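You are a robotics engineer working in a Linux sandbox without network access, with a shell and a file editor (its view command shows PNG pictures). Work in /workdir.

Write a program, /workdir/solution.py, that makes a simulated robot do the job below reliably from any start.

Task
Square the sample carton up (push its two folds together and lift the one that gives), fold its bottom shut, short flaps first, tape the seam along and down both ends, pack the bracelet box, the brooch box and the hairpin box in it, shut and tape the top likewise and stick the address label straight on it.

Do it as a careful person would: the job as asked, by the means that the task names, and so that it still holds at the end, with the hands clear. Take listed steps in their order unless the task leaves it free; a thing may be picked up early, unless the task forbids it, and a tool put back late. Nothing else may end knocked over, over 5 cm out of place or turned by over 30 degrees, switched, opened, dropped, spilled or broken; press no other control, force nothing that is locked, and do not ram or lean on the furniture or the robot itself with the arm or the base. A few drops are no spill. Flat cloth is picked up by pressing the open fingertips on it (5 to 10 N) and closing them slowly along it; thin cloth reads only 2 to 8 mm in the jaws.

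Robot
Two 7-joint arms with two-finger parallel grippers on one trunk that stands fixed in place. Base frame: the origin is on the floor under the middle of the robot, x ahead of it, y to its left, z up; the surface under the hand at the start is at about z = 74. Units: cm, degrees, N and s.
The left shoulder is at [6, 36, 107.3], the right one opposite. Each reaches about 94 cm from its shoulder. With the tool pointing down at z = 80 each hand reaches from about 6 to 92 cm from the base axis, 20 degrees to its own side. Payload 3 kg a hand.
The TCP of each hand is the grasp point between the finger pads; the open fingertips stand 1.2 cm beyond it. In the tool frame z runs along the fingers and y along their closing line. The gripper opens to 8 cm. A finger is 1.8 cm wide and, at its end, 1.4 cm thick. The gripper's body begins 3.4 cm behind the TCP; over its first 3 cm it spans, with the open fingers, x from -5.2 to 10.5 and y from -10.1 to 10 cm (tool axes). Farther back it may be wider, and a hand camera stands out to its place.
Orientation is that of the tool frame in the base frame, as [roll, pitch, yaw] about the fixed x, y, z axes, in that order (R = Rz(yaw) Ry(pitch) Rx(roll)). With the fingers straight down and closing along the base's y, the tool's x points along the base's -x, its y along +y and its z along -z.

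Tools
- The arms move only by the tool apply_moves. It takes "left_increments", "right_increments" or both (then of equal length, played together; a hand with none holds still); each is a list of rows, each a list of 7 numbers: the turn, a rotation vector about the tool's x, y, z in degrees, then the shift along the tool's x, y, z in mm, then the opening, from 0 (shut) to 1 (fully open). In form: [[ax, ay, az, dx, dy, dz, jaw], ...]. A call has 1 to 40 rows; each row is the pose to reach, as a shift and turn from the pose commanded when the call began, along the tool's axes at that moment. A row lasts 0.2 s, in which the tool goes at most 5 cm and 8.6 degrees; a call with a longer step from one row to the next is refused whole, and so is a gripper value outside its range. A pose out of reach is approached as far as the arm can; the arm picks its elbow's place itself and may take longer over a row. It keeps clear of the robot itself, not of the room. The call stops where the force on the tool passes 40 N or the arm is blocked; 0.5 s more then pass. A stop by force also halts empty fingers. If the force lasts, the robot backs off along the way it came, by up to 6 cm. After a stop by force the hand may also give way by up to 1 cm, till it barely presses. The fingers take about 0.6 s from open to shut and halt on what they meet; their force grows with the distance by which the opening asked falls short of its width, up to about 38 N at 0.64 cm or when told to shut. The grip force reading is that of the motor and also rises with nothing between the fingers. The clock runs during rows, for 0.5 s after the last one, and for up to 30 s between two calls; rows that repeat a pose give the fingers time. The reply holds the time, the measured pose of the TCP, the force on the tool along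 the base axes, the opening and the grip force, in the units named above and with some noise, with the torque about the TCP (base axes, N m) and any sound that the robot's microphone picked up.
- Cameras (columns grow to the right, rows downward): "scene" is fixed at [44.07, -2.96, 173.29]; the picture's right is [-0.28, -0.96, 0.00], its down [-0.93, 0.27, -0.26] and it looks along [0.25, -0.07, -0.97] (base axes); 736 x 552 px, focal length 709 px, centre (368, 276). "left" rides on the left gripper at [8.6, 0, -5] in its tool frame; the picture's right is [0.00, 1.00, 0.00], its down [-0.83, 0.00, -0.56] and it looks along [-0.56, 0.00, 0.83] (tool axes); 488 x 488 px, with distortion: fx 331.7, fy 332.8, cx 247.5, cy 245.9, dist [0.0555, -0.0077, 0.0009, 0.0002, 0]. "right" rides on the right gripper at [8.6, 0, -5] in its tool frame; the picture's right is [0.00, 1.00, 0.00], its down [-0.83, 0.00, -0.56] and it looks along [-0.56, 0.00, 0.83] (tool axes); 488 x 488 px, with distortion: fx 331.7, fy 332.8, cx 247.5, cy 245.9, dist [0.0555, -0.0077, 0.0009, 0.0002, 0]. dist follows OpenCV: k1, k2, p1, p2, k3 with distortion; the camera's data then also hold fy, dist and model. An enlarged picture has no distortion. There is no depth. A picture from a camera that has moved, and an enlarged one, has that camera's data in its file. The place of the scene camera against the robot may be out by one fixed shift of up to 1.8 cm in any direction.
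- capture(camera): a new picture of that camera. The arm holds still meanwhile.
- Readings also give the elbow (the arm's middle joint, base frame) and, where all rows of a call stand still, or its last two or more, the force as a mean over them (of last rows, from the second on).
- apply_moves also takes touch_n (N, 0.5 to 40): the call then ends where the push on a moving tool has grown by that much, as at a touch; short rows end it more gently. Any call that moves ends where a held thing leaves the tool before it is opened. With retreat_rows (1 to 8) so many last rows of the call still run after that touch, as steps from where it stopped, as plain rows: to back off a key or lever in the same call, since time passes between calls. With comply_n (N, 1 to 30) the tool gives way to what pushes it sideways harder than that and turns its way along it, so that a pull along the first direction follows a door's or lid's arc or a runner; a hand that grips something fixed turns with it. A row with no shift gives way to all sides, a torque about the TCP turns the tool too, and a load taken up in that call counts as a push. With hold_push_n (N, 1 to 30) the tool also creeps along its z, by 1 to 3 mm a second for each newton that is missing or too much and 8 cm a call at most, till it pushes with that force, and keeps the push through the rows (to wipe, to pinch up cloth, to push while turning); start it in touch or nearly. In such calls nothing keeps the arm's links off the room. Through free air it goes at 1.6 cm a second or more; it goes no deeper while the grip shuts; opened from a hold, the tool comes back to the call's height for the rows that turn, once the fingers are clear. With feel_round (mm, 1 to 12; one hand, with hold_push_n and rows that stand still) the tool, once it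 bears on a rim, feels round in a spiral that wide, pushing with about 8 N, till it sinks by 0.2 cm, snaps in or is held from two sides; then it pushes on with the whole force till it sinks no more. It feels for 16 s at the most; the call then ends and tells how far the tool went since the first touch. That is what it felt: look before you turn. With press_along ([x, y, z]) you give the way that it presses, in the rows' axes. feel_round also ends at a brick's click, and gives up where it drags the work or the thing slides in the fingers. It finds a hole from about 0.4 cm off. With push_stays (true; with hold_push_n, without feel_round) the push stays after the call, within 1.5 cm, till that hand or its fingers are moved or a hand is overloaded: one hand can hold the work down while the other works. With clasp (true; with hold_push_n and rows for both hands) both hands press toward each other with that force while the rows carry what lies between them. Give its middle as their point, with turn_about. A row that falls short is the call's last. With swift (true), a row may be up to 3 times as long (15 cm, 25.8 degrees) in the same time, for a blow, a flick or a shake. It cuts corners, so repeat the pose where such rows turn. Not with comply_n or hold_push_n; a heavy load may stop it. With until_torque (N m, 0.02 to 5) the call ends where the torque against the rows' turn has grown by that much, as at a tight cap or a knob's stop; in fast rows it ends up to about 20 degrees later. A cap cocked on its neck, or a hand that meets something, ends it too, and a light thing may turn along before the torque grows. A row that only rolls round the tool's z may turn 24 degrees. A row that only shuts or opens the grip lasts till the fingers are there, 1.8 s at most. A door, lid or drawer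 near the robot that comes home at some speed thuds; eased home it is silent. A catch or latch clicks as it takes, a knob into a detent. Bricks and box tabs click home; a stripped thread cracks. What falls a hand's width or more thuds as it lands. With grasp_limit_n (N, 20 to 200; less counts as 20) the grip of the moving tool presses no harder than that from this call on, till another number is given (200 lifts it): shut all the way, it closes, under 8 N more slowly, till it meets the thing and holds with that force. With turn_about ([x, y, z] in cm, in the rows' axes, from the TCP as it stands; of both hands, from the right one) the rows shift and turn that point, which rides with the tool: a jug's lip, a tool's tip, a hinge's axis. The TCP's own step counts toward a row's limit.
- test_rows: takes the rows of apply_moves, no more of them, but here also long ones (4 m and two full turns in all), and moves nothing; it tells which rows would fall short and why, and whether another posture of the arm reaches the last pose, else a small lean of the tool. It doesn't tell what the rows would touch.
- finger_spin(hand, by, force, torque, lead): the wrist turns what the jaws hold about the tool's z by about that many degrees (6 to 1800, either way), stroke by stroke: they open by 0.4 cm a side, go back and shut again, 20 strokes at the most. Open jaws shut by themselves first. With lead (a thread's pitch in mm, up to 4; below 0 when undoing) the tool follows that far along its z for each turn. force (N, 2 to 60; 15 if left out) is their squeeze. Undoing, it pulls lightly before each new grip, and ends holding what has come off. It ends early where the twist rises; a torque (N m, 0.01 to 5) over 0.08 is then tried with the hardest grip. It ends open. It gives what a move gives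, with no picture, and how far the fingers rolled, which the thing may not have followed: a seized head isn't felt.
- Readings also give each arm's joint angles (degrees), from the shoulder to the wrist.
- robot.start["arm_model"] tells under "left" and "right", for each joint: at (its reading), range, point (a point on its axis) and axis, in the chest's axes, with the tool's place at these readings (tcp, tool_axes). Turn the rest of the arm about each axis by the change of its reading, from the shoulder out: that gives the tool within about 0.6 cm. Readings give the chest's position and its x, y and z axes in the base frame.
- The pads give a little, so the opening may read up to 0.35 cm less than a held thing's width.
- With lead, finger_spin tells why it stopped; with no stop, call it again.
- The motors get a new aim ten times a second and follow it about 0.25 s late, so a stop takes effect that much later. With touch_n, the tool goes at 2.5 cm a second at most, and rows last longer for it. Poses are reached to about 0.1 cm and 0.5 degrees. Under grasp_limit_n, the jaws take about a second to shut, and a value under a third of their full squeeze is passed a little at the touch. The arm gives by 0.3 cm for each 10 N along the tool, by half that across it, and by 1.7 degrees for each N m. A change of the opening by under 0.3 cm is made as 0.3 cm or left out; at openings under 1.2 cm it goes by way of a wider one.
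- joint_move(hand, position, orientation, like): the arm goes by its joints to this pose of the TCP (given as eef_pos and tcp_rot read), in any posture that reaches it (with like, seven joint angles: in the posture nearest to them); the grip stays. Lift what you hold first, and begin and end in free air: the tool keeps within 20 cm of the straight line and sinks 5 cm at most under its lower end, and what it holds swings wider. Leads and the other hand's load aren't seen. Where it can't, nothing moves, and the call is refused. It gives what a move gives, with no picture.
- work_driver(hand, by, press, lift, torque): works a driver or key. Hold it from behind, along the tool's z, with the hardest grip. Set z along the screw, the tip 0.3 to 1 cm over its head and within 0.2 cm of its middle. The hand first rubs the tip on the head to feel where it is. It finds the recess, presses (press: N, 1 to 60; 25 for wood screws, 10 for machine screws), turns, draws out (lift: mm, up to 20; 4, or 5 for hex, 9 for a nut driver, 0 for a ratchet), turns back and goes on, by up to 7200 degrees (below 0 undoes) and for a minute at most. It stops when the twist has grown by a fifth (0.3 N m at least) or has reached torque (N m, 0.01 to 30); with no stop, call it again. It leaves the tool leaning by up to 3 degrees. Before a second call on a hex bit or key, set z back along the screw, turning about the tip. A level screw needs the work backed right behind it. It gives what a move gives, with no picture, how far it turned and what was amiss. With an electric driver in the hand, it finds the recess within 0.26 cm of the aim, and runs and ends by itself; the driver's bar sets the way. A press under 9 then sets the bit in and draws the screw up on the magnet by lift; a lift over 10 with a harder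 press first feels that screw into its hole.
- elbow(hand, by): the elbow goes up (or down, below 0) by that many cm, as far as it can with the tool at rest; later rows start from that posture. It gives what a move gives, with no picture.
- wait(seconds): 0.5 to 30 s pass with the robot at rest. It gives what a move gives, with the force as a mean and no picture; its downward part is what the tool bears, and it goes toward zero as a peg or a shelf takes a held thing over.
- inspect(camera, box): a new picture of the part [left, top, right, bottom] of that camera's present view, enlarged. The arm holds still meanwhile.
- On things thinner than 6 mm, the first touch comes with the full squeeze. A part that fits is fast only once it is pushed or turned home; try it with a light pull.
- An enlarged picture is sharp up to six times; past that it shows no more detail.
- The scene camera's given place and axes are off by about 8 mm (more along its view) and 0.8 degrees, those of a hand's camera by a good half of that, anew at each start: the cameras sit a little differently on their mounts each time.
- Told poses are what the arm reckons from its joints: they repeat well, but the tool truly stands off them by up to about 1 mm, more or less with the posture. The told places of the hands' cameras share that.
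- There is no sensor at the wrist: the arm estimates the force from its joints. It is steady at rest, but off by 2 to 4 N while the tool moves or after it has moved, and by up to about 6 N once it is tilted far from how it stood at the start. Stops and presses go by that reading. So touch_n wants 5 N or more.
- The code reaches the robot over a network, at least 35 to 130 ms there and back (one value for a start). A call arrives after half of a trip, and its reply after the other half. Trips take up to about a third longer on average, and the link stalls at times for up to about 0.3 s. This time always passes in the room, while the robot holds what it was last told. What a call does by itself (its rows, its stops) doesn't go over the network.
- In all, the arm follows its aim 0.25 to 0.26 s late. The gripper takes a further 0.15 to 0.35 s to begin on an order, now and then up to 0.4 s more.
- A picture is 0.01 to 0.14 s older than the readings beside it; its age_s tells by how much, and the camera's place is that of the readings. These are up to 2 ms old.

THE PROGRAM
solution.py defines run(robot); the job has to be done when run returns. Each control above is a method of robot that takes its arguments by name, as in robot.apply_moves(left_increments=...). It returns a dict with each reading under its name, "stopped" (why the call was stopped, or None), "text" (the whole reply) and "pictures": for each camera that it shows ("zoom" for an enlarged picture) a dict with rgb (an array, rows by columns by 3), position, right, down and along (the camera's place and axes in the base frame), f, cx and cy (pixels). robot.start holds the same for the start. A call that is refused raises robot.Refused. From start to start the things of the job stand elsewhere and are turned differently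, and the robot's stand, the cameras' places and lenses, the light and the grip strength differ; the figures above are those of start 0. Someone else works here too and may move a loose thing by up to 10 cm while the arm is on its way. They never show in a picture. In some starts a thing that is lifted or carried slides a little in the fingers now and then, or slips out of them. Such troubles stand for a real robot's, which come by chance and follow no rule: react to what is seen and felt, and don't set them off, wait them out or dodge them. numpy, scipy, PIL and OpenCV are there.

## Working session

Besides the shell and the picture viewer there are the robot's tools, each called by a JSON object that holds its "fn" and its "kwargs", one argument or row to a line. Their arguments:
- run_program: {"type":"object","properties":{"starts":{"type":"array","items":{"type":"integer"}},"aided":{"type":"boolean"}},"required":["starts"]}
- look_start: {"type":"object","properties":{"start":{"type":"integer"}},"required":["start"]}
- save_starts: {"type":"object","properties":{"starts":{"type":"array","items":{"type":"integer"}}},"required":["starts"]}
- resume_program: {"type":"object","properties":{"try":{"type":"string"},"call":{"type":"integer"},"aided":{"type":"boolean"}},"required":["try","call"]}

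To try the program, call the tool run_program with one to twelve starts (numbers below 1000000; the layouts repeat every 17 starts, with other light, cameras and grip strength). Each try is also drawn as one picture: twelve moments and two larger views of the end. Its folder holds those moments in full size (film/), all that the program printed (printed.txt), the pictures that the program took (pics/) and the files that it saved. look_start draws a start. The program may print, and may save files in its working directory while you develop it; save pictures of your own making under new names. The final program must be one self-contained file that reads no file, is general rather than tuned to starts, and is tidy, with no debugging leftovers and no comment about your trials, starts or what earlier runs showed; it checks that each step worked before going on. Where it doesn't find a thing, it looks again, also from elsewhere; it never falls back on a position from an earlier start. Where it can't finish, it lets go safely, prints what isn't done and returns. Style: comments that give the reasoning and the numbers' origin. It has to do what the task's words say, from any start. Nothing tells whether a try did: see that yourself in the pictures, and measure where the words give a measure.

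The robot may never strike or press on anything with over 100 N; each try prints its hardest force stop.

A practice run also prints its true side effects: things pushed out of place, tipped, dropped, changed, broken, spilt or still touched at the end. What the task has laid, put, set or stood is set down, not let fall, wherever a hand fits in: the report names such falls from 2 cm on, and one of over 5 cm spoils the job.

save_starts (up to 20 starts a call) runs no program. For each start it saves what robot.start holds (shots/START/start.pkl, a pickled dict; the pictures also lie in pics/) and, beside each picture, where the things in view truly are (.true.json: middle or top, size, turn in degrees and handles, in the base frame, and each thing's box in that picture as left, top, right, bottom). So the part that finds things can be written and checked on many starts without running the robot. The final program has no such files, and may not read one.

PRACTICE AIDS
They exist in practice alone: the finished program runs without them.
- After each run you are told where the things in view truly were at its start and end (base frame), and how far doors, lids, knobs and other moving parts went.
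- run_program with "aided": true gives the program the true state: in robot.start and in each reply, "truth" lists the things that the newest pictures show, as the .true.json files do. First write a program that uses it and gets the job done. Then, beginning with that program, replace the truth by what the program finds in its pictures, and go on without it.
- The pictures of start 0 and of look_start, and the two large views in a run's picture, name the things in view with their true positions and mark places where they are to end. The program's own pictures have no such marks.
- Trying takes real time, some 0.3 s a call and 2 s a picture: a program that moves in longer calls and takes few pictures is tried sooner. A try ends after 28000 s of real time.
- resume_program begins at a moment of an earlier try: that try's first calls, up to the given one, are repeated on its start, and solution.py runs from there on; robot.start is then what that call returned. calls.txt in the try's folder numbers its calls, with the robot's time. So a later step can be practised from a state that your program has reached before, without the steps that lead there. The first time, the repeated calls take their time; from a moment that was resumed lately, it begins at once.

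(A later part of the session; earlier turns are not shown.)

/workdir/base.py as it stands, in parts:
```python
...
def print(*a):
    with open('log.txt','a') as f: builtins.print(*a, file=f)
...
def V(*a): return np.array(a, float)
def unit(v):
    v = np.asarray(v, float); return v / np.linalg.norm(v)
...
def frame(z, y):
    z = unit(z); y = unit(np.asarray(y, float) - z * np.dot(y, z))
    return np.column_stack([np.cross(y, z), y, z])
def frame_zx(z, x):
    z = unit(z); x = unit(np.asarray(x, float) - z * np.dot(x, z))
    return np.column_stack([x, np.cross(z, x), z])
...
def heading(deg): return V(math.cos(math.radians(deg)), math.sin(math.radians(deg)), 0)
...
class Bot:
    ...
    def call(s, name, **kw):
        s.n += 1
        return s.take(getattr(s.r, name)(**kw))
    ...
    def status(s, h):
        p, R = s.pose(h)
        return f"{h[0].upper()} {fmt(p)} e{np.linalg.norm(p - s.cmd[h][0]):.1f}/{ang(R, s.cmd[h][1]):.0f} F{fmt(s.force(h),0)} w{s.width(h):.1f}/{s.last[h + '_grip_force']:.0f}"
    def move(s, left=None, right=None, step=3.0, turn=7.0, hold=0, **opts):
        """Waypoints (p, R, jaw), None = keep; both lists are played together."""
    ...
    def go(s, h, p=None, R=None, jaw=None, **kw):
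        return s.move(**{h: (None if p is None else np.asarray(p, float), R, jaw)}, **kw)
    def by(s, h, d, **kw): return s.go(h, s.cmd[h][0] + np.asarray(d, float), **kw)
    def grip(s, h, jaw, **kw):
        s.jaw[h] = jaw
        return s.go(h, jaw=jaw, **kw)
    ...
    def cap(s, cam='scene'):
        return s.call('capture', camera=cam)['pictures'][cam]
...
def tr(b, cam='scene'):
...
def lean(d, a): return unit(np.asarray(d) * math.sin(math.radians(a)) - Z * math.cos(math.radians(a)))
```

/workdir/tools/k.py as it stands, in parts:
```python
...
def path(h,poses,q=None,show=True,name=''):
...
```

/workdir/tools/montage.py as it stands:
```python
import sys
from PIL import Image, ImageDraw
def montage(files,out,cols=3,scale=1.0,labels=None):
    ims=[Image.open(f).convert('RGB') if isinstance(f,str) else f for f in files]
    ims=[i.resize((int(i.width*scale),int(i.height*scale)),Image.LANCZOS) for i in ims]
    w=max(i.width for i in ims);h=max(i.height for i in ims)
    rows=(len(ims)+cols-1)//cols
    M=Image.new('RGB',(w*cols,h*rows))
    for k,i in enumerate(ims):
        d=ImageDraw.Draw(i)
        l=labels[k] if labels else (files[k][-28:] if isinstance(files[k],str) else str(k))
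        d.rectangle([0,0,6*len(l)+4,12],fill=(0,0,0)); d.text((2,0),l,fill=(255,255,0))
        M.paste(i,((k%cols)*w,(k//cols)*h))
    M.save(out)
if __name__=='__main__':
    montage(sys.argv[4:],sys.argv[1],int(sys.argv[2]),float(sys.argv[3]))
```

```bash
cd /workdir; cat kin.py; echo -----; cat tools/k.py; echo ----; cat tools/sheet.py; echo ----; cat tools/log.sh; echo; cat runs/013_start4/calls.txt; cat runs/013_start4/log.txt | tail -30
```

```text
from base import *
def skew_rot(a, t):
    K = np.array([[0, -a[2], a[1]], [a[2], 0, -a[0]], [-a[1], a[0], 0]])
    return np.eye(3) + math.sin(t) * K + (1 - math.cos(t)) * K @ K
class Arm:
    def __init__(s, start, h):
        m = start['arm_model'][h]; c = V(*start['chest position']); A = np.array(start['chest axes']).T
        s.q0 = V(*m['at']); s.lo, s.hi = np.array(m['range']).T
        s.pt = np.array(m['point']) @ A.T + c; s.ax = np.array([unit(a) for a in m['axis']]) @ A.T
        s.tcp = A @ V(*m['tcp']) + c; s.R = Rot.from_matrix(A @ np.array(m['tool_axes']).T).as_matrix()
    def fk(s, q):
        R = np.eye(3); t = np.zeros(3); pts = np.empty((7, 3)); axs = np.empty((7, 3))
        for i in range(7):
            pts[i] = R @ s.pt[i] + t; axs[i] = R @ s.ax[i]
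            R = R @ skew_rot(s.ax[i], math.radians(q[i] - s.q0[i])); t = pts[i] - R @ s.pt[i]
        return R @ s.tcp + t, R @ s.R, pts, axs
    def ik(s, p, R, q, iters=60, rest=None):
        q = np.array(q, float); mid = (s.lo + s.hi) / 2; half = (s.hi - s.lo) / 2
        for k in range(iters):
            pc, Rc, pts, axs = s.fk(q)
            e = np.r_[p - pc, 20 * Rot.from_matrix(R @ Rc.T).as_rotvec()]
            J = np.vstack([np.cross(axs, pc - pts).T, 20 * axs.T])
            Jp = J.T @ np.linalg.inv(J @ J.T + 2 * np.eye(6))
            u = (q - mid) / half; g = -0.15 * u ** 7 if rest is None else np.radians(rest - q) * 0.2 - 0.3 * u ** 9
            dq = Jp @ e + (np.eye(7) - np.linalg.pinv(J) @ J) @ g
            dq *= min(1, 0.3 / (np.abs(dq).max() + 1e-9))
            q = np.clip(q + np.degrees(dq), s.lo, s.hi)
            if np.linalg.norm(e) < 0.02 and np.abs(dq).max() < 2e-3: break
        pc, Rc, pts, _ = s.fk(q)
        return q, np.linalg.norm(p - pc) + ang(R, Rc) / 3
    def margin(s, q): return float(np.minimum(q - s.lo, s.hi - q).min())
-----
import sys,pickle; sys.path.insert(0,'/workdir')
from kin import *
from builtins import print
START=pickle.load(open('/workdir/shots/0/start.pkl','rb'))
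A={h:Arm(START,h) for h in HANDS}
HOME={'left':V(10,0,0,125,0,55,10),'right':V(10,0,0,125,0,55,10)}
def path(h,poses,q=None,show=True,name=''):
    a=A[h]; q=HOME[h] if q is None else q
    p0,R0,_,_=a.fk(q); out=[]
    for p,R in poses:
        n=max(1,int(max(np.linalg.norm(p-p0)/5,ang(R,R0)/10))+1); rv=Rot.from_matrix(R0.T@R).as_rotvec(); worst=0
        for i in range(1,n+1):
            q,e=a.ik(p0+(p-p0)*i/n,R0@Rot.from_rotvec(rv*i/n).as_matrix(),q,iters=8 if i<n else 40); 
        pts=a.fk(q)[2]
        if show: print(name,h[0],fmt(p,0),'err%.1f'%e,'q',fmt(q,0),'m%.0f'%a.margin(q),'elbow',fmt(pts[3],0),'wrist',fmt(pts[5],0))
        p0,R0=p,R; out.append((q,e))
    return out
def lean(d,a): return unit(d*math.sin(math.radians(a))-Z*math.cos(math.radians(a)))
----
import sys,glob,os; sys.path.insert(0,'/workdir/tools')
from montage import montage
# sheet.py [run] cols scale pattern... : montage of the pictures of a run (default newest)
a=sys.argv[1:]
runs=sorted(glob.glob('/workdir/runs/*'),key=lambda r:int(os.path.basename(r).split('_')[0]))
run=runs[-1] if a[0]=='-' else [r for r in runs if int(os.path.basename(r).split('_')[0])==int(a[0])][-1]
fs=[f for f in sorted(glob.glob(run+'/pics/*.png')) if '000_' not in f]
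if len(a)>3 and a[3]=='film': fs=sorted(glob.glob(run+'/film/*.png'))
elif len(a)>3 and a[3]!='all': fs=[f for f in fs if any(k in os.path.basename(f) for k in a[3].split(','))]
if len(a)>4: fs=eval('fs['+a[4]+']')
print(run,len(fs)); montage(fs,'/workdir/view/m1.jpg',int(a[1]),float(a[2]),[os.path.basename(f) for f in fs])
----
#!/bin/bash
r=$(ls -d /workdir/runs/* | sort -V | tail -1); cut -c1-${2:-260} $r/log.txt | tail -${1:-60}

1 2.4 s apply_moves
2 2.4 s capture
3 5.6 s apply_moves
4 6.6 s apply_moves
5 8.3 s apply_moves
6 9.5 s apply_moves
7 13.1 s apply_moves
8 14.4 s apply_moves
9 16.8 s apply_moves
10 16.8 s capture
11 21.2 s apply_moves
12 22.5 s apply_moves
13 24.5 s apply_moves
14 26.0 s apply_moves
15 28.0 s apply_moves
16 29.7 s apply_moves
17 32.1 s apply_moves
18 34.0 s apply_moves
19 36.0 s apply_moves
20 38.4 s apply_moves
21 41.5 s apply_moves
22 44.1 s apply_moves
23 45.6 s apply_moves
24 45.7 s capture
25 45.8 s capture
26 49.2 s apply_moves
27 54.9 s apply_moves
28 56.3 s apply_moves
29 57.8 s apply_moves
30 57.9 s capture
31 58.0 s capture
32 59.3 s apply_moves
33 60.9 s apply_moves
34 62.0 s apply_moves
35 62.1 s capture
36 62.1 s capture
37 65.7 s apply_moves
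38 65.8 s capture
   T C[46.7, -16.7, 74.2] y-94.0 t0 in[42.5, -16.5, 81.8] -94.0 bb=0 bt=0 bw=160 fb=0 ft=0 lb=0 lt=0 lw=20
{'name': 'sample carton back top flap', 'centre': [54.4, -31.3, 79.7], 'handles': [[57.4, -31.5, 79.7]], 'moves': 'turns', 'axis': [0.06, 1.0, 0.0], 'pivot': [50.6, -31.1, 79.7], 'now': 0.0, 'shut_open': [90.0, 0.0]} {'name': 'sample carton left top flap', 'centre': [55.1, -13.2, 77.1], 'handles': [[58.1, -13.4, 77.1]], 'moves': 'turns', 'axis': [0.06, 0.94, -0.34], 'pivot': [51.3, -13.0, 77.1], 'now': 0.0, 'shut_open': [90.0, 0.0]}
[[-0.07 -0.76 -0.64]
 [-1.    0.05  0.04]
 [ 0.    0.64 -0.77]]
#2 t49.2 L [45.1 25.0 99.9] e0.1/0 F[-1 -0 1] w7.8/0 
#3 t54.9 R [62.4 -24.4 91.9] e0.1/0 F[0 -0 -0] w4.1/0 
#4 t56.3 R [62.4 -24.4 80.0] e0.1/0 F[1 -0 -0] w4.1/0 
#5 t57.8 R [57.3 -24.0 79.9] e0.1/0 F[2 -1 -1] w4.1/0 
   T C[46.7, -16.7, 74.2] y-94.0 t0 in[42.5, -16.5, 81.8] -94.0 bb=0 bt=0 bw=160 fb=0 ft=0 lb=0 lt=0 lw=20
#8 t59.3 R [57.4 -24.1 79.9] e0.1/0 F[2 -0 -0] w1.4/12 
   T C[46.7, -16.1, 75.5] y-93.0 t7 in[41.6, -15.8, 82.6] -93.0 bb=-0 bt=-9 bw=174 fb=1 ft=0 lb=-1 lt=0 lw=6 rt=-0
#9 t60.9 R [56.7 -24.0 84.3] e2.7/7 F[1 -1 -3] w0.9/4 row 6 (right hand): the held thing left the tool; the commanded pose is now the
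   T C[46.9, -15.8, 78.1] y-94.0 t20 in[40.3, -15.3, 83.9] -94.0 bb=-1 bt=-4 bw=175 fb=2 ft=0 lb=-2 lt=-0 lw=5 rt=0
#10 t62.0 R [56.7 -24.0 84.3] e0.1/0 F[2 -1 -2] w0.4/28 
   T C[46.6, -15.6, 78.1] y-95.0 t20 in[40.0, -15.1, 83.9] -95.0 bb=-1 bt=-10 bw=178 fb=2 ft=0 lb=-2 lt=-0 lw=2 rt=0
#13 t65.7 R [55.0 -20.0 104.0] e0.0/0 F[-0 1 -2] w0.3/28 
   T C[61.0, -13.7, 91.5] y-94.0 t88 in[53.2, -13.1, 87.5] -94.0 bb=-1 bt=-2 bw=159 fb=1 ft=0 lb=-1 lt=-0 lw=21 rt=0 rw=21
{'name': 'sample carton back top flap', 'centre': [54.4, -27.3, 100.2], 'handles': [[54.4, -27.3, 103.2]], 'moves': 'turns', 'axis': [0.07, 1.0, 0.01], 'pivot': [54.4, -27.3, 96.4], 'now': -1.7, 'shut_open': [90.0, 0.0]} {'name': 'sample carton back bottom flap', 'centre': [53.9, -27.2, 83.0], 'handles': [[53.4, -30.7, 80.0]], 'moves': 'turns', 'axis': [-0.07, -1.0, -0.01], 'pivot': [54.0, -27.2, 86.8], 'now': -0.8, 'shut_open': [90.0, 0.0]} {'name': 'sample carton back wall', 'centre': [54.2, -27.3, 91.6], 'moves': 'turns', 'axis': [-0.04, 0.01, -1.0], 'pivot': [53.6, -38.2, 91.5], 'now': 159.1, 'shut_open': [90.0, 0.0]}
```

View /workdir/start0/pics/000_scene.png

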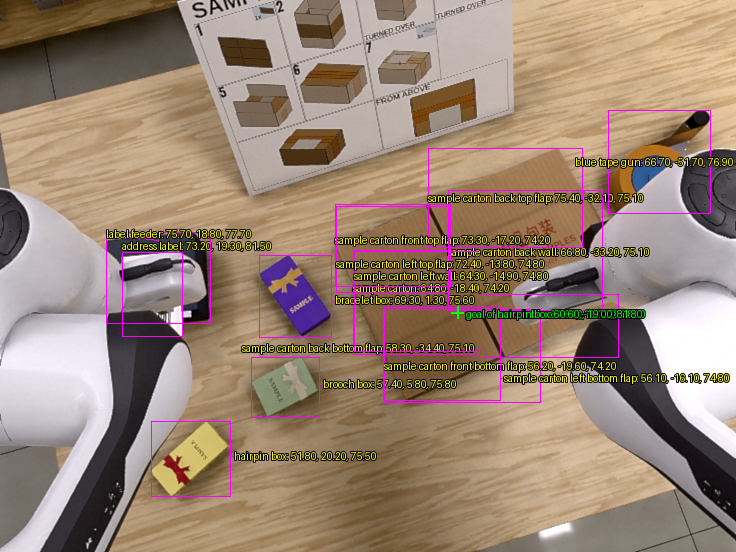

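```bash
cd /workdir; cat shots/0/pics/*scene*.true.json | head -c 5000; ls runs/013_start4 runs/013_start4/pics
```

```text
{"time_s": 0.0, "things": [{"name": "sample carton", "centre": [64.8, -18.4, 74.2], "size": [22.0, 9.6, 0.4], "yaw": -82.0, "tilt": 0, "foot_top_z": [74.0, 74.3], "box": [353, 250, 479, 354]}, {"name": "bracelet box", "centre": [69.3, 1.3, 75.6], "size": [5.0, 10.5, 3.2], "yaw": -71.0, "tilt": 0, "foot_top_z": [74.0, 77.2], "box": [259, 255, 331, 337]}, {"name": "sample carton inside", "top": [60.6, -19.0, 81.8], "size": [20.8, 13.8], "yaw": -82.0}, {"name": "brooch box", "centre": [57.4, 5.8, 75.8], "size": [5.2, 7.5, 3.6], "yaw": -169.0, "tilt": 0, "foot_top_z": [74.0, 77.6], "box": [251, 357, 319, 417]}, {"name": "hairpin box", "centre": [51.8, 20.2, 75.5], "size": [4.4, 9.5, 3.0], "yaw": 26.0, "tilt": 0, "foot_top_z": [74.0, 77.0], "box": [151, 421, 230, 496]}, {"name": "address label", "centre": [73.2, 19.3, 81.5], "size": [7.6, 11.4, 0.0], "yaw": -100.0, "tilt": 0, "foot_top_z": [81.4, 81.6], "box": [122, 252, 182, 336]}, {"name": "label feeder", "centre": [75.7, 18.8, 77.7], "size": [12.0, 11.8, 7.5], "yaw": -100.0, "tilt": 0, "foot_top_z": [74.0, 81.5], "box": [106, 232, 210, 323]}, {"name": "sample carton back bottom flap", "centre": [58.3, -34.4, 75.1], "handles": [[55.8, -38.4, 75.1]], "moves": "turns", "axis": [0.14, -0.99, 0.0], "pivot": [62.1, -33.9, 75.1], "now": 0.0, "shut_open": [90.0, 0.0], "box": [481, 294, 618, 357]}, {"name": "sample carton front bottom flap", "centre": [56.2, -19.6, 74.2], "handles": [[52.8, -16.5, 74.2]], "moves": "turns", "axis": [-0.14, 0.99, 0.0], "pivot": [60.0, -19.1, 74.2], "now": 0.0, "shut_open": [90.0, 0.0], "box": [384, 309, 540, 402]}, {"name": "sample carton back wall", "centre": [66.8, -33.2, 75.1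], "moves": "turns", "axis": [-0.99, -0.14, 0.0], "pivot": [68.4, -44.1, 74.9], "now": 178.0, "shut_open": [90.0, 0.0], "box": [448, 190, 602, 310]}, {"name": "sample carton left bottom flap", "centre": [56.1, -16.1, 74.8], "handles": [[53.5, -18.9, 74.9]], "moves": "turns", "axis": [0.14, -0.99, 0.03], "pivot": [59.9, -15.5, 74.8], "now": 0.0, "shut_open": [90.0, 0.0], "box": [383, 307, 500, 400]}, {"name": "sample carton left wall", "centre": [64.3, -14.9, 74.8], "moves": "turns", "axis": [-0.99, -0.14, 0.0], "pivot": [65.3, -22.4, 74.9], "now": 2.0, "shut_open": [90.0, 0.0], "box": [354, 251, 477, 351]}, {"name": "sample carton back top flap", "centre": [75.4, -32.1, 75.1], "handles": [[78.3, -31.6, 75.1]], "moves": "turns", "axis": [-0.14, 0.99, 0.0], "pivot": [71.6, -32.6, 75.1], "now": 0.0, "shut_open": [90.0, 0.0], "box": [428, 148, 582, 247]}, {"name": "sample carton front top flap", "centre": [73.3, -17.2, 74.2], "handles": [[76.3, -16.8, 74.2]], "moves": "turns", "axis": [0.14, -0.99, 0.0], "pivot": [69.5, -17.7, 74.2], "now": 0.0, "shut_open": [90.0, 0.0], "box": [335, 204, 450, 286]}, {"name": "sample carton left top flap", "centre": [72.4, -13.8, 74.8], "handles": [[75.4, -13.4, 74.8]], "moves": "turns", "axis": [-0.14, 0.99, -0.03], "pivot": [68.7, -14.3, 74.8], "now": 0.0, "shut_open": [90.0, 0.0], "box": [336, 206, 448, 292]}, {"name": "blue tape gun", "centre": [66.7, -51.7, 76.9], "size": [30.7, 12.5, 5.8], "yaw": -23.0, "tilt": 0, "foot_top_z": [74.0, 79.8], "handles": [[57.4, -49.6, 76.9]], "box": [608, 110, 710, 213]}]}runs/013_start4:
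calls.txt
film
film.png
log.txt
pics
printed.txt
solution.py

runs/013_start4/pics:
034_scene.json
034_scene.png
035_scene.json
035_scene.png
041_scene.json
041_scene.png
042_right.json
042_right.png
046_scene.json
046_scene.png
047_right.json
047_right.png
049_scene.json
049_scene.png
```

```bash
cd /workdir; cat > solution.py <<'EOF'
import sys; sys.path.insert(0,'/workdir')
from base import *
def run(robot):
    b = Bot(robot)
    b.jaw['right']=0
    b.by('right',-7*Z,touch_n=6,step=1); tr(b)
    b.grip('right',0.4,hold=1); b.by('right',6*Z); tr(b)
    T=b.truth
    h=heading(T['sample carton']['yaw']); n=np.cross(h,Z)
    F=V(*T['front top flap']['centre']); B=V(*T['back top flap']['centre'])
    if (B-F)@n<0: n=-n
    print(F,B,h,n)
    pl=F-6*h+1.8*Z; pr=B+6*h+1.8*Z
    RL=frame_zx(-Z,-h); RR=frame_zx(-Z,h)
    b.move(left=(pl+8*Z,RL,0.4),right=(pr+8*Z,RR,0.4))
    b.move(left=(pl,),right=(pr,),step=1.5)
    b.move(left=(None,None,0),right=(None,None,0),hold=2); tr(b)
    th0=T['left wall']['now']
    def off(t): return 15*(math.cos(math.radians(t))*h+math.sin(math.radians(t))*n)
    def to(ts):
        b.move(left=[(pl-(off(t)-off(th0))/2+1*Z,) for t in ts],right=[(pr+(off(t)-off(th0))/2+1*Z,) for t in ts],step=1)
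    to([th0]); 
    to([30,40,50]); tr(b,None); to([60,70]); tr(b,None); to([80,90]); tr(b)
    for i in range(3):
        b.call('wait',seconds=10); print(b.status('left'),b.status('right')); tr(b,None)
    to([80,70]); tr(b,None); to([60,50]); tr(b,None); to([40]); tr(b,None); to([50,60,70,80,90,100]); tr(b,None); to([110]); tr(b,None); to([120]); tr(b)
EOF
```

```text
(no output)
```

{"fn": "resume_program", "kwargs": {
  "try": "013_start4",
  "call": 38,
  "aided": true
}}

```text
start 4: the program ran to its end; ended at 124 s after 24 calls; force stops 4, the hardest at 50 N; side effects: sample carton back top is still touched; sample carton front top is still touched; picture: runs/014_start4/film.png
truly, at the start (base frame, cm): sample carton middle [66.5, -14.0, 74.2], turned -93.0 degrees; bracelet box middle [68.0, 6.8, 75.6], turned 150.0 degrees; sample carton inside top [62.3, -13.8, 81.8], turned -93.0 degrees; brooch box middle [51.8, 11.8, 75.8], turned -61.0 degrees; hairpin box middle [51.0, 26.4, 75.5], turned 151.0 degrees; address label middle [78.5, 17.6, 81.5], turned -98.0 degrees; sample carton back bottom flap middle [57.1, -28.5, 75.1], turned to 0.0 degrees (shut 90.0, open 0.0); sample carton front bottom flap middle [57.9, -13.5, 74.2], turned to 0.0 degrees (shut 90.0, open 0.0); sample carton left bottom flap middle [58.5, -10.1, 74.8], turned to 0.0 degrees (shut 90.0, open 0.0); sample carton back wall middle [65.7, -29.0, 75.1], turned to 178.0 degrees (shut 90.0, open 0.0); sample carton left wall middle [66.7, -10.5, 74.8], turned to 2.0 degrees (shut 90.0, open 0.0); sample carton back top flap middle [74.3, -29.5, 75.1], turned to 0.0 degrees (shut 90.0, open 0.0); label feeder middle [81.0, 17.2, 77.7], turned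 -98.0 degrees; sample carton front top flap middle [75.2, -14.5, 74.2], turned to 0.0 degrees (shut 90.0, open 0.0); sample carton left top flap middle [75.0, -11.0, 74.8], turned to 0.0 degrees (shut 90.0, open 0.0); blue tape gun middle [68.7, -51.2, 76.9], turned 13.0 degrees
truly, at the end (base frame, cm): sample carton middle [66.0, -23.1, 86.4], turned -96.0 degrees; bracelet box middle [68.0, 6.8, 75.6], turned 150.0 degrees; hairpin box middle [51.0, 26.4, 75.5], turned 151.0 degrees; address label middle [78.5, 17.6, 81.5], turned -98.0 degrees; sample carton front top flap middle [65.6, -23.1, 95.0], turned to 3.4 degrees (shut 90.0, open 0.0); sample carton back top flap middle [51.0, -17.7, 94.6], turned to -5.9 degrees (shut 90.0, open 0.0); sample carton left top flap middle [59.9, -9.2, 94.4], turned to -1.5 degrees (shut 90.0, open 0.0); sample carton right top flap middle [57.5, -31.4, 94.4], turned to 1.2 degrees (shut 90.0, open 0.0); sample carton back wall middle [51.6, -17.7, 86.0], turned to 75.2 degrees (shut 90.0, open 0.0); sample carton left wall middle [60.0, -9.3, 86.2], turned to 104.8 degrees (shut 90.0, open 0.0); sample carton right wall middle [57.6, -31.5, 86.2], turned to 104.8 degrees (shut 90.0, open 0.0); sample carton front bottom flap middle [66.3, -23.1, 77.8], turned to -0.2 degrees (shut 90.0, open 0.0); sample carton back bottom flap middle [53.0, -17.9, 77.6], turned to 18.0 degrees (shut 90.0, open 0.0); sample carton left bottom flap middle [60.3, -9.2, 78.0], turned to -2.2 degrees (shut 90.0, open 0.0); sample carton right bottom flap middle [57.8, -31.6, 78.0], turned to -1.0 degrees (shut 90.0, open 0.0); leaflet middle [99.8, -21.3, 87.3], turned -91.0 degrees
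truly, parts that move: sample carton back bottom flap turns from 90 (shut) to 0 (open) degrees: 0 at the start, -0.8 to 18.8 on the way, 18 at the end; sample carton front bottom flap turns from 90 (shut) to 0 (open) degrees: 0 at the start, -13 to 7.7 on the way, -0.2 at the end; sample carton left bottom flap turns from 90 (shut) to 0 (open) degrees: 0 at the start, -2.5 to 0.8 on the way, -2.2 at the end; sample carton back wall turns from 90 (shut) to 0 (open) degrees: 178 at the start, 74.9 to 178 on the way, 75.2 at the end; sample carton left wall turns from 90 (shut) to 0 (open) degrees: 2 at the start, 2 to 105.1 on the way, 104.8 at the end; sample carton back top flap turns from 90 (shut) to 0 (open) degrees: 0 at the start, -9.9 to 0.2 on the way, -5.9 at the end; sample carton front top flap turns from 90 (shut) to 0 (open) degrees: 0 at the start, -1.2 to 5.7 on the way, 3.4 at the end; sample carton left top flap turns from 90 (shut) to 0 (open) degrees: 0 at the start, -1.8 to 1.5 on the way, -1.5 at the end
```

```bash
cd /workdir; tools/log.sh 60 220
```

```text
#1 t68.9 R [55.0 -20.0 98.8] e1.8/0 F[1 1 -0] w0.3/28 row 6 (right hand): the force on the tool changed by as much as was asked; the 
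   T C[60.6, -13.6, 86.4] y-94.0 t90 in[53.0, -13.0, 82.2] -94.0 bb=-1 bt=0 bw=162 fb=2 ft=0 lb=-1 lt=-0 lw=18
#3 t70.3 R [55.0 -20.0 98.8] e0.0/0 F[1 1 -0] w3.2/0 
#4 t71.2 R [54.9 -20.0 104.8] e0.1/0 F[-0 -0 -1] w3.2/0 
   T C[60.6, -13.6, 86.4] y-94.0 t90 in[53.0, -13.0, 82.2] -94.0 bb=-1 bt=0 bw=162 fb=2 ft=0 lb=-1 lt=-0 lw=18 rb=1
[ 60.6 -13.6  95. ] [ 54.5 -27.4  95. ] [-0.07 -1.    0.  ] [-1.    0.07  0.  ]
#6 t74.7 L [61.0 -7.6 104.8] e0.1/0 F[-0 0 1] w3.2/0 R [54.1 -33.3 104.8] e0.1/0 F[-0 1 -0] w3.2/0 
#7 t76.6 L [61.3 -7.8 99.6] e2.9/0 F[0 4 7] w3.2/0 R [54.6 -33.6 99.5] e2.8/3 F[1 2 5] w3.2/0 row 6 (right hand): the force on the tool passed its limit at 50 N (the reading
#8 t78.3 L [61.3 -7.8 99.6] e0.0/0 F[-0 -1 7] w0.2/28 R [54.7 -33.7 99.5] e0.1/1 F[1 1 5] w0.2/28 
   T C[60.8, -13.6, 86.4] y-94.0 t90 bb=1 bt=-2 bw=165 fb=-0 ft=-1 lb=-1 lt=1 lw=15 rb=0 rt=1 rw=15
#10 t79.3 L [61.1 -7.8 99.6] e1.8/1 F[2 1 36] w0.2/28 R [54.4 -33.6 99.3] e1.6/1 F[1 -7 32] w0.3/27 
   SHORT left [  0.3  42.8  51.8  84.5 -35.1  68.5 -37.1]
   SHORT right [ 19.4  -6.3 -16.6 139.   -2.4  44.  -81.2]
#11 t80.2 L [61.4 -7.9 99.6] e4.4/0 F[-0 -0 6] w0.2/28 R [54.3 -33.6 99.3] e5.1/0 F[2 1 3] w0.3/28 row 2 (left hand): the force on the tool passed its limit at 48 N (the readings
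   T C[61.4, -13.7, 86.5] y-95.0 t92 bb=2 bt=-4 bw=164 fb=1 ft=-1 lb=-1 lt=2 lw=16 rb=-1 rt=1 rw=16
#12 t82.6 L [66.2 -12.2 99.3] e1.7/1 F[0 13 31] w0.3/28 R [49.4 -28.6 98.8] e1.1/1 F[-2 -11 25] w0.3/28 
   SHORT left [ 14.2  55.   45.7  58.9 -37.7  77.1 -41.5]
   T C[66.0, -17.9, 86.4] y-96.0 t92 bb=19 bt=-9 bw=116 fb=8 ft=1 lb=-1 lt=0 lw=64 rb=-6 rt=1 rw=64
#13 t83.6 L [66.3 -12.9 99.4] e2.9/0 F[1 2 6] w0.2/28 R [49.5 -28.4 99.0] e2.9/2 F[0 -2 5] w0.3/28 row 3 (left hand): the force on the tool passed its limit at 43 N (the readings
   T C[66.1, -18.6, 86.4] y-96.0 t91 bb=16 bt=-7 bw=112 fb=1 ft=1 lb=-0 lt=0 lw=68 rb=-4 rt=1 rw=68
L [66.3 -12.9 99.4] e0.0/0 F[1 2 6] w0.2/28 R [49.5 -28.4 99.0] e0.0/0 F[0 -1 6] w0.3/27
   T C[66.1, -18.6, 86.4] y-96.0 t91 bb=16 bt=-7 bw=112 fb=1 ft=1 lb=-0 lt=0 lw=68 rb=-4 rt=1 rw=68
L [66.3 -12.9 99.4] e0.0/0 F[1 2 6] w0.2/28 R [49.5 -28.4 99.0] e0.0/0 F[0 -1 6] w0.3/28
   T C[66.1, -18.6, 86.4] y-96.0 t91 bb=16 bt=-7 bw=112 fb=1 ft=1 lb=-0 lt=0 lw=68 rb=-4 rt=1 rw=68
L [66.3 -12.9 99.4] e0.0/0 F[1 2 6] w0.2/28 R [49.5 -28.4 99.0] e0.0/0 F[0 -1 6] w0.3/28
   T C[66.1, -18.6, 86.4] y-96.0 t91 bb=16 bt=-7 bw=112 fb=1 ft=1 lb=-0 lt=0 lw=68 rb=-4 rt=1 rw=68
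#18 t116.7 L [65.7 -13.1 99.3] e1.6/1 F[1 -6 27] w0.2/28 R [49.3 -27.9 98.9] e1.1/1 F[-2 8 28] w0.2/29 
   SHORT left [ 14.7  54.2  45.   60.5 -37.9  75.  -40.7]
   T C[66.2, -18.9, 86.4] y-96.0 t92 bb=19 bt=-6 bw=108 fb=1 ft=5 lb=-0 lt=0 lw=72 rb=-3 rt=1 rw=72
#19 t117.8 L [65.6 -12.7 99.3] e3.0/1 F[3 2 6] w0.2/28 R [49.7 -28.5 98.9] e2.5/1 F[1 -1 4] w0.2/28 row 3 (left hand): the force on the tool passed its limit at 43 N (the readings
   T C[66.1, -18.5, 86.4] y-95.0 t92 bb=18 bt=-5 bw=112 fb=0 ft=6 lb=-1 lt=-0 lw=68 rb=-4 rt=1 rw=68
#20 t119.3 L [63.5 -9.8 99.1] e1.4/1 F[-2 -10 25] w0.3/28 R [51.4 -31.2 98.9] e1.2/1 F[-3 10 27] w0.3/28 
   T C[64.1, -15.6, 86.2] y-94.0 t91 bb=19 bt=-0 bw=134 fb=-13 ft=6 lb=-2 lt=-2 lw=46 rb=-11 rt=1 rw=46
#21 t122.3 L [66.1 -16.2 99.2] e1.5/1 F[1 10 25] w0.3/28 R [49.3 -24.7 98.8] e1.1/1 F[-4 -14 24] w0.3/28 
   T C[66.4, -22.0, 86.4] y-96.0 t92 bb=19 bt=-8 bw=85 fb=1 ft=4 lb=1 lt=-2 lw=95 rb=-4 rt=1 rw=95
#22 t123.6 L [65.7 -17.4 99.2] e1.5/1 F[1 11 25] w0.3/28 R [49.7 -23.4 98.8] e1.0/1 F[-4 -13 24] w0.3/28 
   T C[66.0, -23.1, 86.4] y-96.0 t92 bb=19 bt=-7 bw=75 fb=-0 ft=4 lb=-2 lt=-2 lw=105 rb=-5 rt=1 rw=105
#23 t124.3 L [65.8 -17.3 99.2] e2.3/1 F[1 1 6] w0.3/28 R [49.9 -23.6 98.9] e1.9/1 F[0 -2 5] w0.3/28 row 1 (left hand): the arm was blocked (arm near the other arm); the commanded 
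   T C[66.0, -23.1, 86.4] y-96.0 t91 bb=18 bt=-6 bw=75 fb=-0 ft=3 lb=-2 lt=-2 lw=105 rt=1 rw=105
```

```bash
cd /workdir; cat > solution.py <<'EOF'
import sys; sys.path.insert(0,'/workdir')
from base import *
def run(robot):
    b = Bot(robot); tr(b)
    T=b.truth
    h=heading(T['sample carton']['yaw']); n=np.cross(h,Z)
    F=V(*T['front top flap']['centre']); B=V(*T['back top flap']['centre'])
    if (B-F)@n<0: n=-n
    pl=F-2*h+2.6*Z; pr=B+2*h+2.6*Z
    RL=frame_zx(lean(h,35),-h); RR=frame_zx(lean(-h,35),h)
    b.move(left=(pl+8*Z,RL,0.2),right=(pr+8*Z,RR,0.2))
    r=b.move(left=(pl,),right=(pr,),step=1.5,touch_n=8)
    if r['stopped']: tr(b); return
    b.move(left=(None,None,0),right=(None,None,0),hold=2); tr(b)
    th0=T['left wall']['now']
    def off(t): return 15*(math.cos(math.radians(t))*h+math.sin(math.radians(t))*n)
    def to(ts):
        r=b.move(left=[(pl-(off(t)-off(th0))/2+1*Z,) for t in ts],right=[(pr+(off(t)-off(th0))/2+1*Z,) for t in ts],step=1,hold=3)
        tr(b,None)
    to([th0]); 
    to([30,40,50]); to([60,70]); to([80,90]); tr(b)
    for i in range(2):
        b.call('wait',seconds=15); print(b.status('left'),b.status('right'))
    to([80,70]); to([60,50]); to([40]); to([30]); to([50,60,70,80,90,100]); to([110]); to([120]); tr(b)
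    b.grip('left',0.3,hold=3); tr(b); b.by('left',6*Z); tr(b)
EOF
```

```text
(no output)
```

{"fn": "resume_program", "kwargs": {
  "try": "014_start4",
  "call": 43,
  "aided": true
}}

```text
start 4: the program ran to its end; ended at 138 s after 24 calls; force stops 0; side effects: sample carton back top is still touched; picture: runs/015_start4/film.png
truly, at the start (base frame, cm): sample carton middle [66.5, -14.0, 74.2], turned -93.0 degrees; bracelet box middle [68.0, 6.8, 75.6], turned 150.0 degrees; sample carton inside top [62.3, -13.8, 81.8], turned -93.0 degrees; brooch box middle [51.8, 11.8, 75.8], turned -61.0 degrees; hairpin box middle [51.0, 26.4, 75.5], turned 151.0 degrees; address label middle [78.5, 17.6, 81.5], turned -98.0 degrees; sample carton back bottom flap middle [57.1, -28.5, 75.1], turned to 0.0 degrees (shut 90.0, open 0.0); sample carton front bottom flap middle [57.9, -13.5, 74.2], turned to 0.0 degrees (shut 90.0, open 0.0); sample carton left bottom flap middle [58.5, -10.1, 74.8], turned to 0.0 degrees (shut 90.0, open 0.0); sample carton back wall middle [65.7, -29.0, 75.1], turned to 178.0 degrees (shut 90.0, open 0.0); sample carton left wall middle [66.7, -10.5, 74.8], turned to 2.0 degrees (shut 90.0, open 0.0); sample carton back top flap middle [74.3, -29.5, 75.1], turned to 0.0 degrees (shut 90.0, open 0.0); label feeder middle [81.0, 17.2, 77.7], turned -98.0 degrees; sample carton front top flap middle [75.2, -14.5, 74.2], turned to 0.0 degrees (shut 90.0, open 0.0); sample carton left top flap middle [75.0, -11.0, 74.8], turned to 0.0 degrees (shut 90.0, open 0.0); blue tape gun middle [68.7, -51.2, 76.9], turned 13.0 degrees
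truly, at the end (base frame, cm): sample carton middle [65.5, -11.8, 86.7], turned -94.0 degrees; bracelet box middle [68.0, 6.8, 75.6], turned 150.0 degrees; sample carton inside top [57.6, -11.3, 82.9], turned -94.0 degrees; brooch box middle [51.8, 11.8, 75.8], turned -61.0 degrees; hairpin box middle [51.0, 26.4, 75.5], turned 151.0 degrees; address label middle [78.5, 17.6, 81.5], turned -98.0 degrees; sample carton back top flap middle [51.2, -16.5, 96.0], turned to -2.5 degrees (shut 90.0, open 0.0); sample carton back wall middle [50.9, -16.5, 87.4], turned to 112.2 degrees (shut 90.0, open 0.0); sample carton front top flap middle [65.9, -11.8, 95.3], turned to 0.4 degrees (shut 90.0, open 0.0); sample carton left top flap middle [59.3, -3.1, 95.3], turned to 0.7 degrees (shut 90.0, open 0.0); sample carton back bottom flap middle [50.5, -16.5, 78.8], turned to -0.8 degrees (shut 90.0, open 0.0); sample carton left wall middle [58.8, -3.0, 87.0], turned to 67.8 degrees (shut 90.0, open 0.0); sample carton front bottom flap middle [65.0, -11.8, 78.1], turned to 1.4 degrees (shut 90.0, open 0.0); sample carton left bottom flap middle [58.4, -2.9, 78.8], turned to -1.3 degrees (shut 90.0, open 0.0); blue tape gun middle [68.7, -51.2, 76.9], turned 13.0 degrees; leaflet middle [99.8, -21.3, 87.3], turned -91.0 degrees
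truly, parts that move: sample carton back bottom flap turns from 90 (shut) to 0 (open) degrees: 0 at the start, -0.8 to 0 on the way, -0.8 at the end; sample carton front bottom flap turns from 90 (shut) to 0 (open) degrees: 0 at the start, 0 to 1.5 on the way, 1.4 at the end; sample carton left bottom flap turns from 90 (shut) to 0 (open) degrees: 0 at the start, -1.4 to 0 on the way, -1.3 at the end; sample carton back wall turns from 90 (shut) to 0 (open) degrees: 178 at the start, 69 to 178 on the way, 112.2 at the end; sample carton left wall turns from 90 (shut) to 0 (open) degrees: 2 at the start, 2 to 111 on the way, 67.8 at the end; sample carton back top flap turns from 90 (shut) to 0 (open) degrees: 0 at the start, -2.5 to 0.5 on the way, -2.5 at the end; sample carton front top flap turns from 90 (shut) to 0 (open) degrees: 0 at the start, -0.1 to 0.4 on the way, 0.4 at the end; sample carton left top flap turns from 90 (shut) to 0 (open) degrees: 0 at the start, -0.8 to 4.2 on the way, 0.7 at the end
```

```bash
cd /workdir; tools/log.sh 60 220
```

```text
   T C[60.6, -13.6, 86.4] y-94.0 t90 in[53.0, -13.0, 82.2] -94.0 bb=-1 bt=0 bw=162 fb=2 ft=0 lb=-1 lt=-0 lw=18 rt=0 rw=18
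#2 t75.7 L [60.7 -11.6 105.5] e0.1/0 F[-0 1 0] w1.6/0 R [54.3 -29.3 105.5] e0.1/0 F[1 0 -1] w1.7/0 
#3 t80.2 L [60.7 -11.6 97.6] e0.0/0 F[-1 1 1] w1.6/0 R [54.4 -29.4 97.5] e0.1/0 F[2 -0 -0] w1.7/0 
#4 t82.2 L [60.7 -11.6 97.6] e0.1/0 F[-2 -0 3] w0.3/28 R [54.4 -29.3 97.6] e0.1/0 F[2 1 -0] w0.3/29 
   T C[60.5, -13.7, 86.4] y-94.0 t90 bb=-1 bt=-0 bw=162 fb=2 ft=0 lb=-1 lt=-1 lw=18 rb=1 rt=-0 rw=18
#6 t83.6 L [60.8 -11.6 98.6] e0.0/0 F[-1 -1 0] w0.3/27 R [54.4 -29.3 98.5] e0.1/0 F[2 2 -3] w0.3/28 
   T C[60.6, -13.7, 87.3] y-94.0 t90 bb=-1 bt=-0 bw=162 fb=1 ft=0 lb=-1 lt=-1 lw=18 rb=1 rt=-0 rw=18
#7 t85.9 L [63.9 -14.1 98.6] e0.1/0 F[-0 2 2] w0.3/28 R [51.2 -26.9 98.6] e0.1/0 F[1 -1 -2] w0.3/28 
   T C[63.7, -16.2, 87.4] y-94.0 t90 in[56.0, -15.6, 83.2] -94.0 bb=-1 bt=-0 bw=131 fb=1 ft=-0 lb=-1 lt=-1 lw=49 rt=-0 rw=49
#8 t87.9 L [65.1 -16.4 98.6] e0.1/0 F[-0 3 3] w0.3/28 R [50.0 -24.6 98.6] e0.1/0 F[1 -2 -2] w0.3/28 
   T C[64.9, -18.5, 87.4] y-94.0 t90 in[57.2, -17.9, 83.2] -94.0 bb=-1 bt=-0 bw=111 fb=1 ft=-0 lb=-1 lt=-1 lw=69 rt=-0 rw=69
#9 t89.8 L [65.3 -19.0 98.6] e0.0/1 F[1 4 1] w0.3/28 R [49.8 -22.0 98.6] e0.1/0 F[-1 -2 -3] w0.3/28 
   T C[65.2, -21.2, 87.4] y-94.0 t90 in[57.6, -20.7, 83.2] -94.0 bb=-1 bt=0 bw=90 fb=1 ft=0 lb=-1 lt=-1 lw=90 rt=-0 rw=90
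   T C[65.2, -21.2, 87.4] y-94.0 t90 in[57.6, -20.7, 83.2] -94.0 bb=-1 bt=0 bw=90 fb=1 ft=0 lb=-1 lt=-1 lw=90 rt=-0 rw=90
L [65.3 -19.0 98.6] e0.1/0 F[0 3 2] w0.3/28 R [49.8 -22.0 98.6] e0.1/0 F[-0 -2 -3] w0.3/28
L [65.3 -19.0 98.6] e0.1/0 F[1 3 1] w0.3/28 R [49.8 -22.0 98.6] e0.1/0 F[-0 -2 -3] w0.3/28
#13 t123.0 L [65.1 -16.5 98.6] e0.0/0 F[0 -1 1] w0.3/29 R [50.0 -24.6 98.6] e0.0/0 F[1 2 -3] w0.3/28 
   T C[64.9, -18.6, 87.4] y-94.0 t90 in[57.2, -18.1, 83.2] -94.0 bb=-1 bt=-0 bw=110 fb=1 ft=0 lb=-1 lt=-1 lw=70 rt=-0 rw=70
#14 t124.9 L [63.9 -14.2 98.6] e0.1/0 F[-1 -1 2] w0.3/28 R [51.2 -26.9 98.6] e0.0/0 F[2 2 -2] w0.3/28 
   T C[63.8, -16.3, 87.3] y-94.0 t90 in[56.1, -15.7, 83.2] -94.0 bb=-1 bt=-0 bw=130 fb=1 ft=0 lb=-1 lt=-1 lw=50 rt=-0 rw=50
#15 t126.5 L [63.1 -13.2 98.6] e0.1/0 F[0 -0 2] w0.3/28 R [52.0 -27.9 98.5] e0.1/0 F[2 3 -2] w0.3/28 
   T C[62.9, -15.3, 87.4] y-94.0 t90 in[55.3, -14.8, 83.2] -94.0 bb=-1 bt=-0 bw=140 fb=1 ft=0 lb=-1 lt=-1 lw=40 rt=-0 rw=40
#16 t128.1 L [62.0 -12.4 98.6] e0.1/0 F[-1 -2 1] w0.3/29 R [53.1 -28.6 98.6] e0.1/0 F[1 1 -3] w0.3/28 
   T C[61.9, -14.5, 87.4] y-94.0 t90 bb=-1 bt=-0 bw=150 fb=1 ft=0 lb=-1 lt=-1 lw=30 rb=1 rt=-0 rw=30
#17 t131.8 L [65.2 -20.4 98.6] e0.0/0 F[2 2 2] w0.3/28 R [50.0 -20.7 98.6] e0.1/0 F[1 -0 -3] w0.3/28 
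   T C[65.0, -22.4, 87.4] y-94.0 t90 in[57.4, -21.9, 83.2] -94.0 bb=-1 bt=0 bw=81 fb=1 ft=0 lb=-1 lt=-1 lw=99 rt=-0 rw=99
#18 t133.4 L [64.7 -21.6 98.6] e0.0/0 F[1 2 2] w0.3/28 R [50.4 -19.4 98.6] e0.0/0 F[-1 -1 -3] w0.3/28 
   T C[64.6, -23.7, 87.4] y-94.0 t90 in[56.9, -23.1, 83.2] -94.0 bb=-1 bt=0 bw=71 fb=1 ft=0 lb=-1 lt=-1 lw=109 rt=1 rw=109
#19 t134.9 L [64.9 -21.8 98.7] e1.2/2 F[10 17 -0] w0.3/28 R [50.9 -18.9 98.6] e0.6/2 F[-13 -16 0] w0.3/28 
   T C[64.8, -23.8, 87.4] y-96.0 t90 in[57.2, -23.0, 83.2] -96.0 bb=-1 bt=0 bw=69 fb=1 ft=0 lb=-1 lt=-1 lw=111 rt=2 rw=111
   T C[64.8, -23.8, 87.4] y-96.0 t90 in[57.2, -23.0, 83.2] -96.0 bb=-1 bt=0 bw=69 fb=1 ft=0 lb=-1 lt=-1 lw=111 rt=2 rw=111
#21 t136.8 L [64.8 -21.9 98.6] e1.1/2 F[9 17 0] w2.4/0 
   T C[65.1, -23.2, 87.3] y-96.0 t90 in[57.5, -22.4, 83.1] -96.0 bb=-1 bt=-0 bw=71 fb=1 ft=0 lt=4 lw=109 rb=1 rt=2 rw=109
#23 t137.8 L [64.1 -22.7 104.6] e0.0/0 F[0 1 1] w2.4/0 
   T C[65.5, -11.8, 86.7] y-94.0 t87 in[57.7, -11.3, 82.9] -94.0 bb=-1 bt=-2 bw=112 fb=1 ft=0 lt=1 lw=68 rb=1 rt=1 rw=68
```

```bash
cd /workdir
cat > solution.py <<'EOF'
import sys; sys.path.insert(0,'/workdir')
from base import *
def run(robot):
    b = Bot(robot); b.jaw['right']=0
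    b.by('right',-1*Z); tr(b)
    T=b.truth
    f=T['left top flap']; print(f)
    a=unit(f['axis']); m=np.cross(a,Z); m=unit(m*[1,1,0]); 
    if m[1]>0: m=-m
    C=V(*f['centre']); P=C-3.45*Z; print(P,m)
    def tip(phi,r):
        c,s=math.cos(math.radians(phi)),math.sin(math.radians(phi))
        return P+r*(s*m+c*Z)+0.9*(-c*m+s*Z)
    z=lean(m,45); R=frame(z,a)
    if R[2,0]<0: R=frame(z,-a)
    def tcp(phi,r): return tip(phi,r)-0.5*z
    b.go('left',tcp(0,5.5)-3*m+8*Z,R,0); b.go('left',tcp(0,5.5)-2*m)
    for phi,r in [(0,5.5),(20,5.5),(40,5.2),(60,4.5),(75,4),(90,3.5)]:
        b.go('left',tcp(phi,r),step=1,hold=2); tr(b,None)
    tr(b); b.cap('left')
    b.by('left',5*Z,step=1,hold=2); tr(b)
    for phi,r in [(90,3.5),(100,3.5),(110,3.5),(120,3.5)]:
        b.go('left',tcp(phi,r),step=1,hold=2); tr(b,None)
    tr(b)
    b.by('left',7*Z,step=1,hold=2); tr(b); b.call('wait',seconds=10); tr(b)
EOF
```

```text
(no output)
```

{"fn": "resume_program", "kwargs": {
  "try": "015_start4",
  "call": 67,
  "aided": true
}}

```text
start 4: the program ran to its end; ended at 174 s after 23 calls; force stops 2, the hardest at 43 N; side effects: sample carton left top is still touched; sample carton back top is still touched; picture: runs/016_start4/film.png
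truly, at the start (base frame, cm): sample carton middle [66.5, -14.0, 74.2], turned -93.0 degrees; bracelet box middle [68.0, 6.8, 75.6], turned 150.0 degrees; sample carton inside top [62.3, -13.8, 81.8], turned -93.0 degrees; brooch box middle [51.8, 11.8, 75.8], turned -61.0 degrees; hairpin box middle [51.0, 26.4, 75.5], turned 151.0 degrees; address label middle [78.5, 17.6, 81.5], turned -98.0 degrees; sample carton back bottom flap middle [57.1, -28.5, 75.1], turned to 0.0 degrees (shut 90.0, open 0.0); sample carton front bottom flap middle [57.9, -13.5, 74.2], turned to 0.0 degrees (shut 90.0, open 0.0); sample carton left bottom flap middle [58.5, -10.1, 74.8], turned to 0.0 degrees (shut 90.0, open 0.0); sample carton back wall middle [65.7, -29.0, 75.1], turned to 178.0 degrees (shut 90.0, open 0.0); sample carton left wall middle [66.7, -10.5, 74.8], turned to 2.0 degrees (shut 90.0, open 0.0); sample carton back top flap middle [74.3, -29.5, 75.1], turned to 0.0 degrees (shut 90.0, open 0.0); label feeder middle [81.0, 17.2, 77.7], turned -98.0 degrees; sample carton front top flap middle [75.2, -14.5, 74.2], turned to 0.0 degrees (shut 90.0, open 0.0); sample carton left top flap middle [75.0, -11.0, 74.8], turned to 0.0 degrees (shut 90.0, open 0.0); blue tape gun middle [68.7, -51.2, 76.9], turned 13.0 degrees
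truly, at the end (base frame, cm): sample carton middle [66.8, -16.7, 86.5], turned -95.0 degrees; bracelet box middle [68.0, 6.8, 75.6], turned 150.0 degrees; sample carton inside top [59.1, -16.0, 82.3], turned -95.0 degrees; hairpin box middle [51.0, 26.4, 75.5], turned 151.0 degrees; address label middle [78.5, 17.6, 81.5], turned -98.0 degrees; sample carton left top flap middle [60.0, -6.9, 94.7], turned to 19.9 degrees (shut 90.0, open 0.0); sample carton back top flap middle [51.4, -16.8, 95.2], turned to -0.0 degrees (shut 90.0, open 0.0); sample carton left wall middle [60.0, -5.5, 86.7], turned to 85.0 degrees (shut 90.0, open 0.0); sample carton back wall middle [51.4, -16.7, 86.5], turned to 95.0 degrees (shut 90.0, open 0.0); sample carton right top flap middle [58.2, -27.9, 94.6], turned to 1.4 degrees (shut 90.0, open 0.0); sample carton front top flap middle [66.8, -16.8, 95.2], turned to -1.2 degrees (shut 90.0, open 0.0); sample carton right wall middle [58.1, -27.8, 86.4], turned to 85.0 degrees (shut 90.0, open 0.0); sample carton left bottom flap middle [60.0, -5.4, 78.4], turned to -1.3 degrees (shut 90.0, open 0.0); sample carton back bottom flap middle [51.4, -16.6, 77.9], turned to -0.4 degrees (shut 90.0, open 0.0); sample carton right bottom flap middle [58.2, -27.7, 78.2], turned to 1.1 degrees (shut 90.0, open 0.0); sample carton front bottom flap middle [66.7, -16.6, 77.9], turned to 1.5 degrees (shut 90.0, open 0.0)
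truly, parts that move: sample carton back bottom flap turns from 90 (shut) to 0 (open) degrees: 0 at the start, -0.8 to 0.7 on the way, -0.4 at the end; sample carton front bottom flap turns from 90 (shut) to 0 (open) degrees: 0 at the start, 0 to 1.7 on the way, 1.5 at the end; sample carton left bottom flap turns from 90 (shut) to 0 (open) degrees: 0 at the start, -1.4 to 0 on the way, -1.3 at the end; sample carton back wall turns from 90 (shut) to 0 (open) degrees: 178 at the start, 69 to 178 on the way, 95 at the end; sample carton left wall turns from 90 (shut) to 0 (open) degrees: 2 at the start, 2 to 111 on the way, 85 at the end; sample carton back top flap turns from 90 (shut) to 0 (open) degrees: 0 at the start, -2.5 to 0.5 on the way, -0 at the end; sample carton front top flap turns from 90 (shut) to 0 (open) degrees: 0 at the start, -3.1 to 0.4 on the way, -1.2 at the end; sample carton left top flap turns from 90 (shut) to 0 (open) degrees: 0 at the start, -0.8 to 38.6 on the way, 19.9 at the end
```

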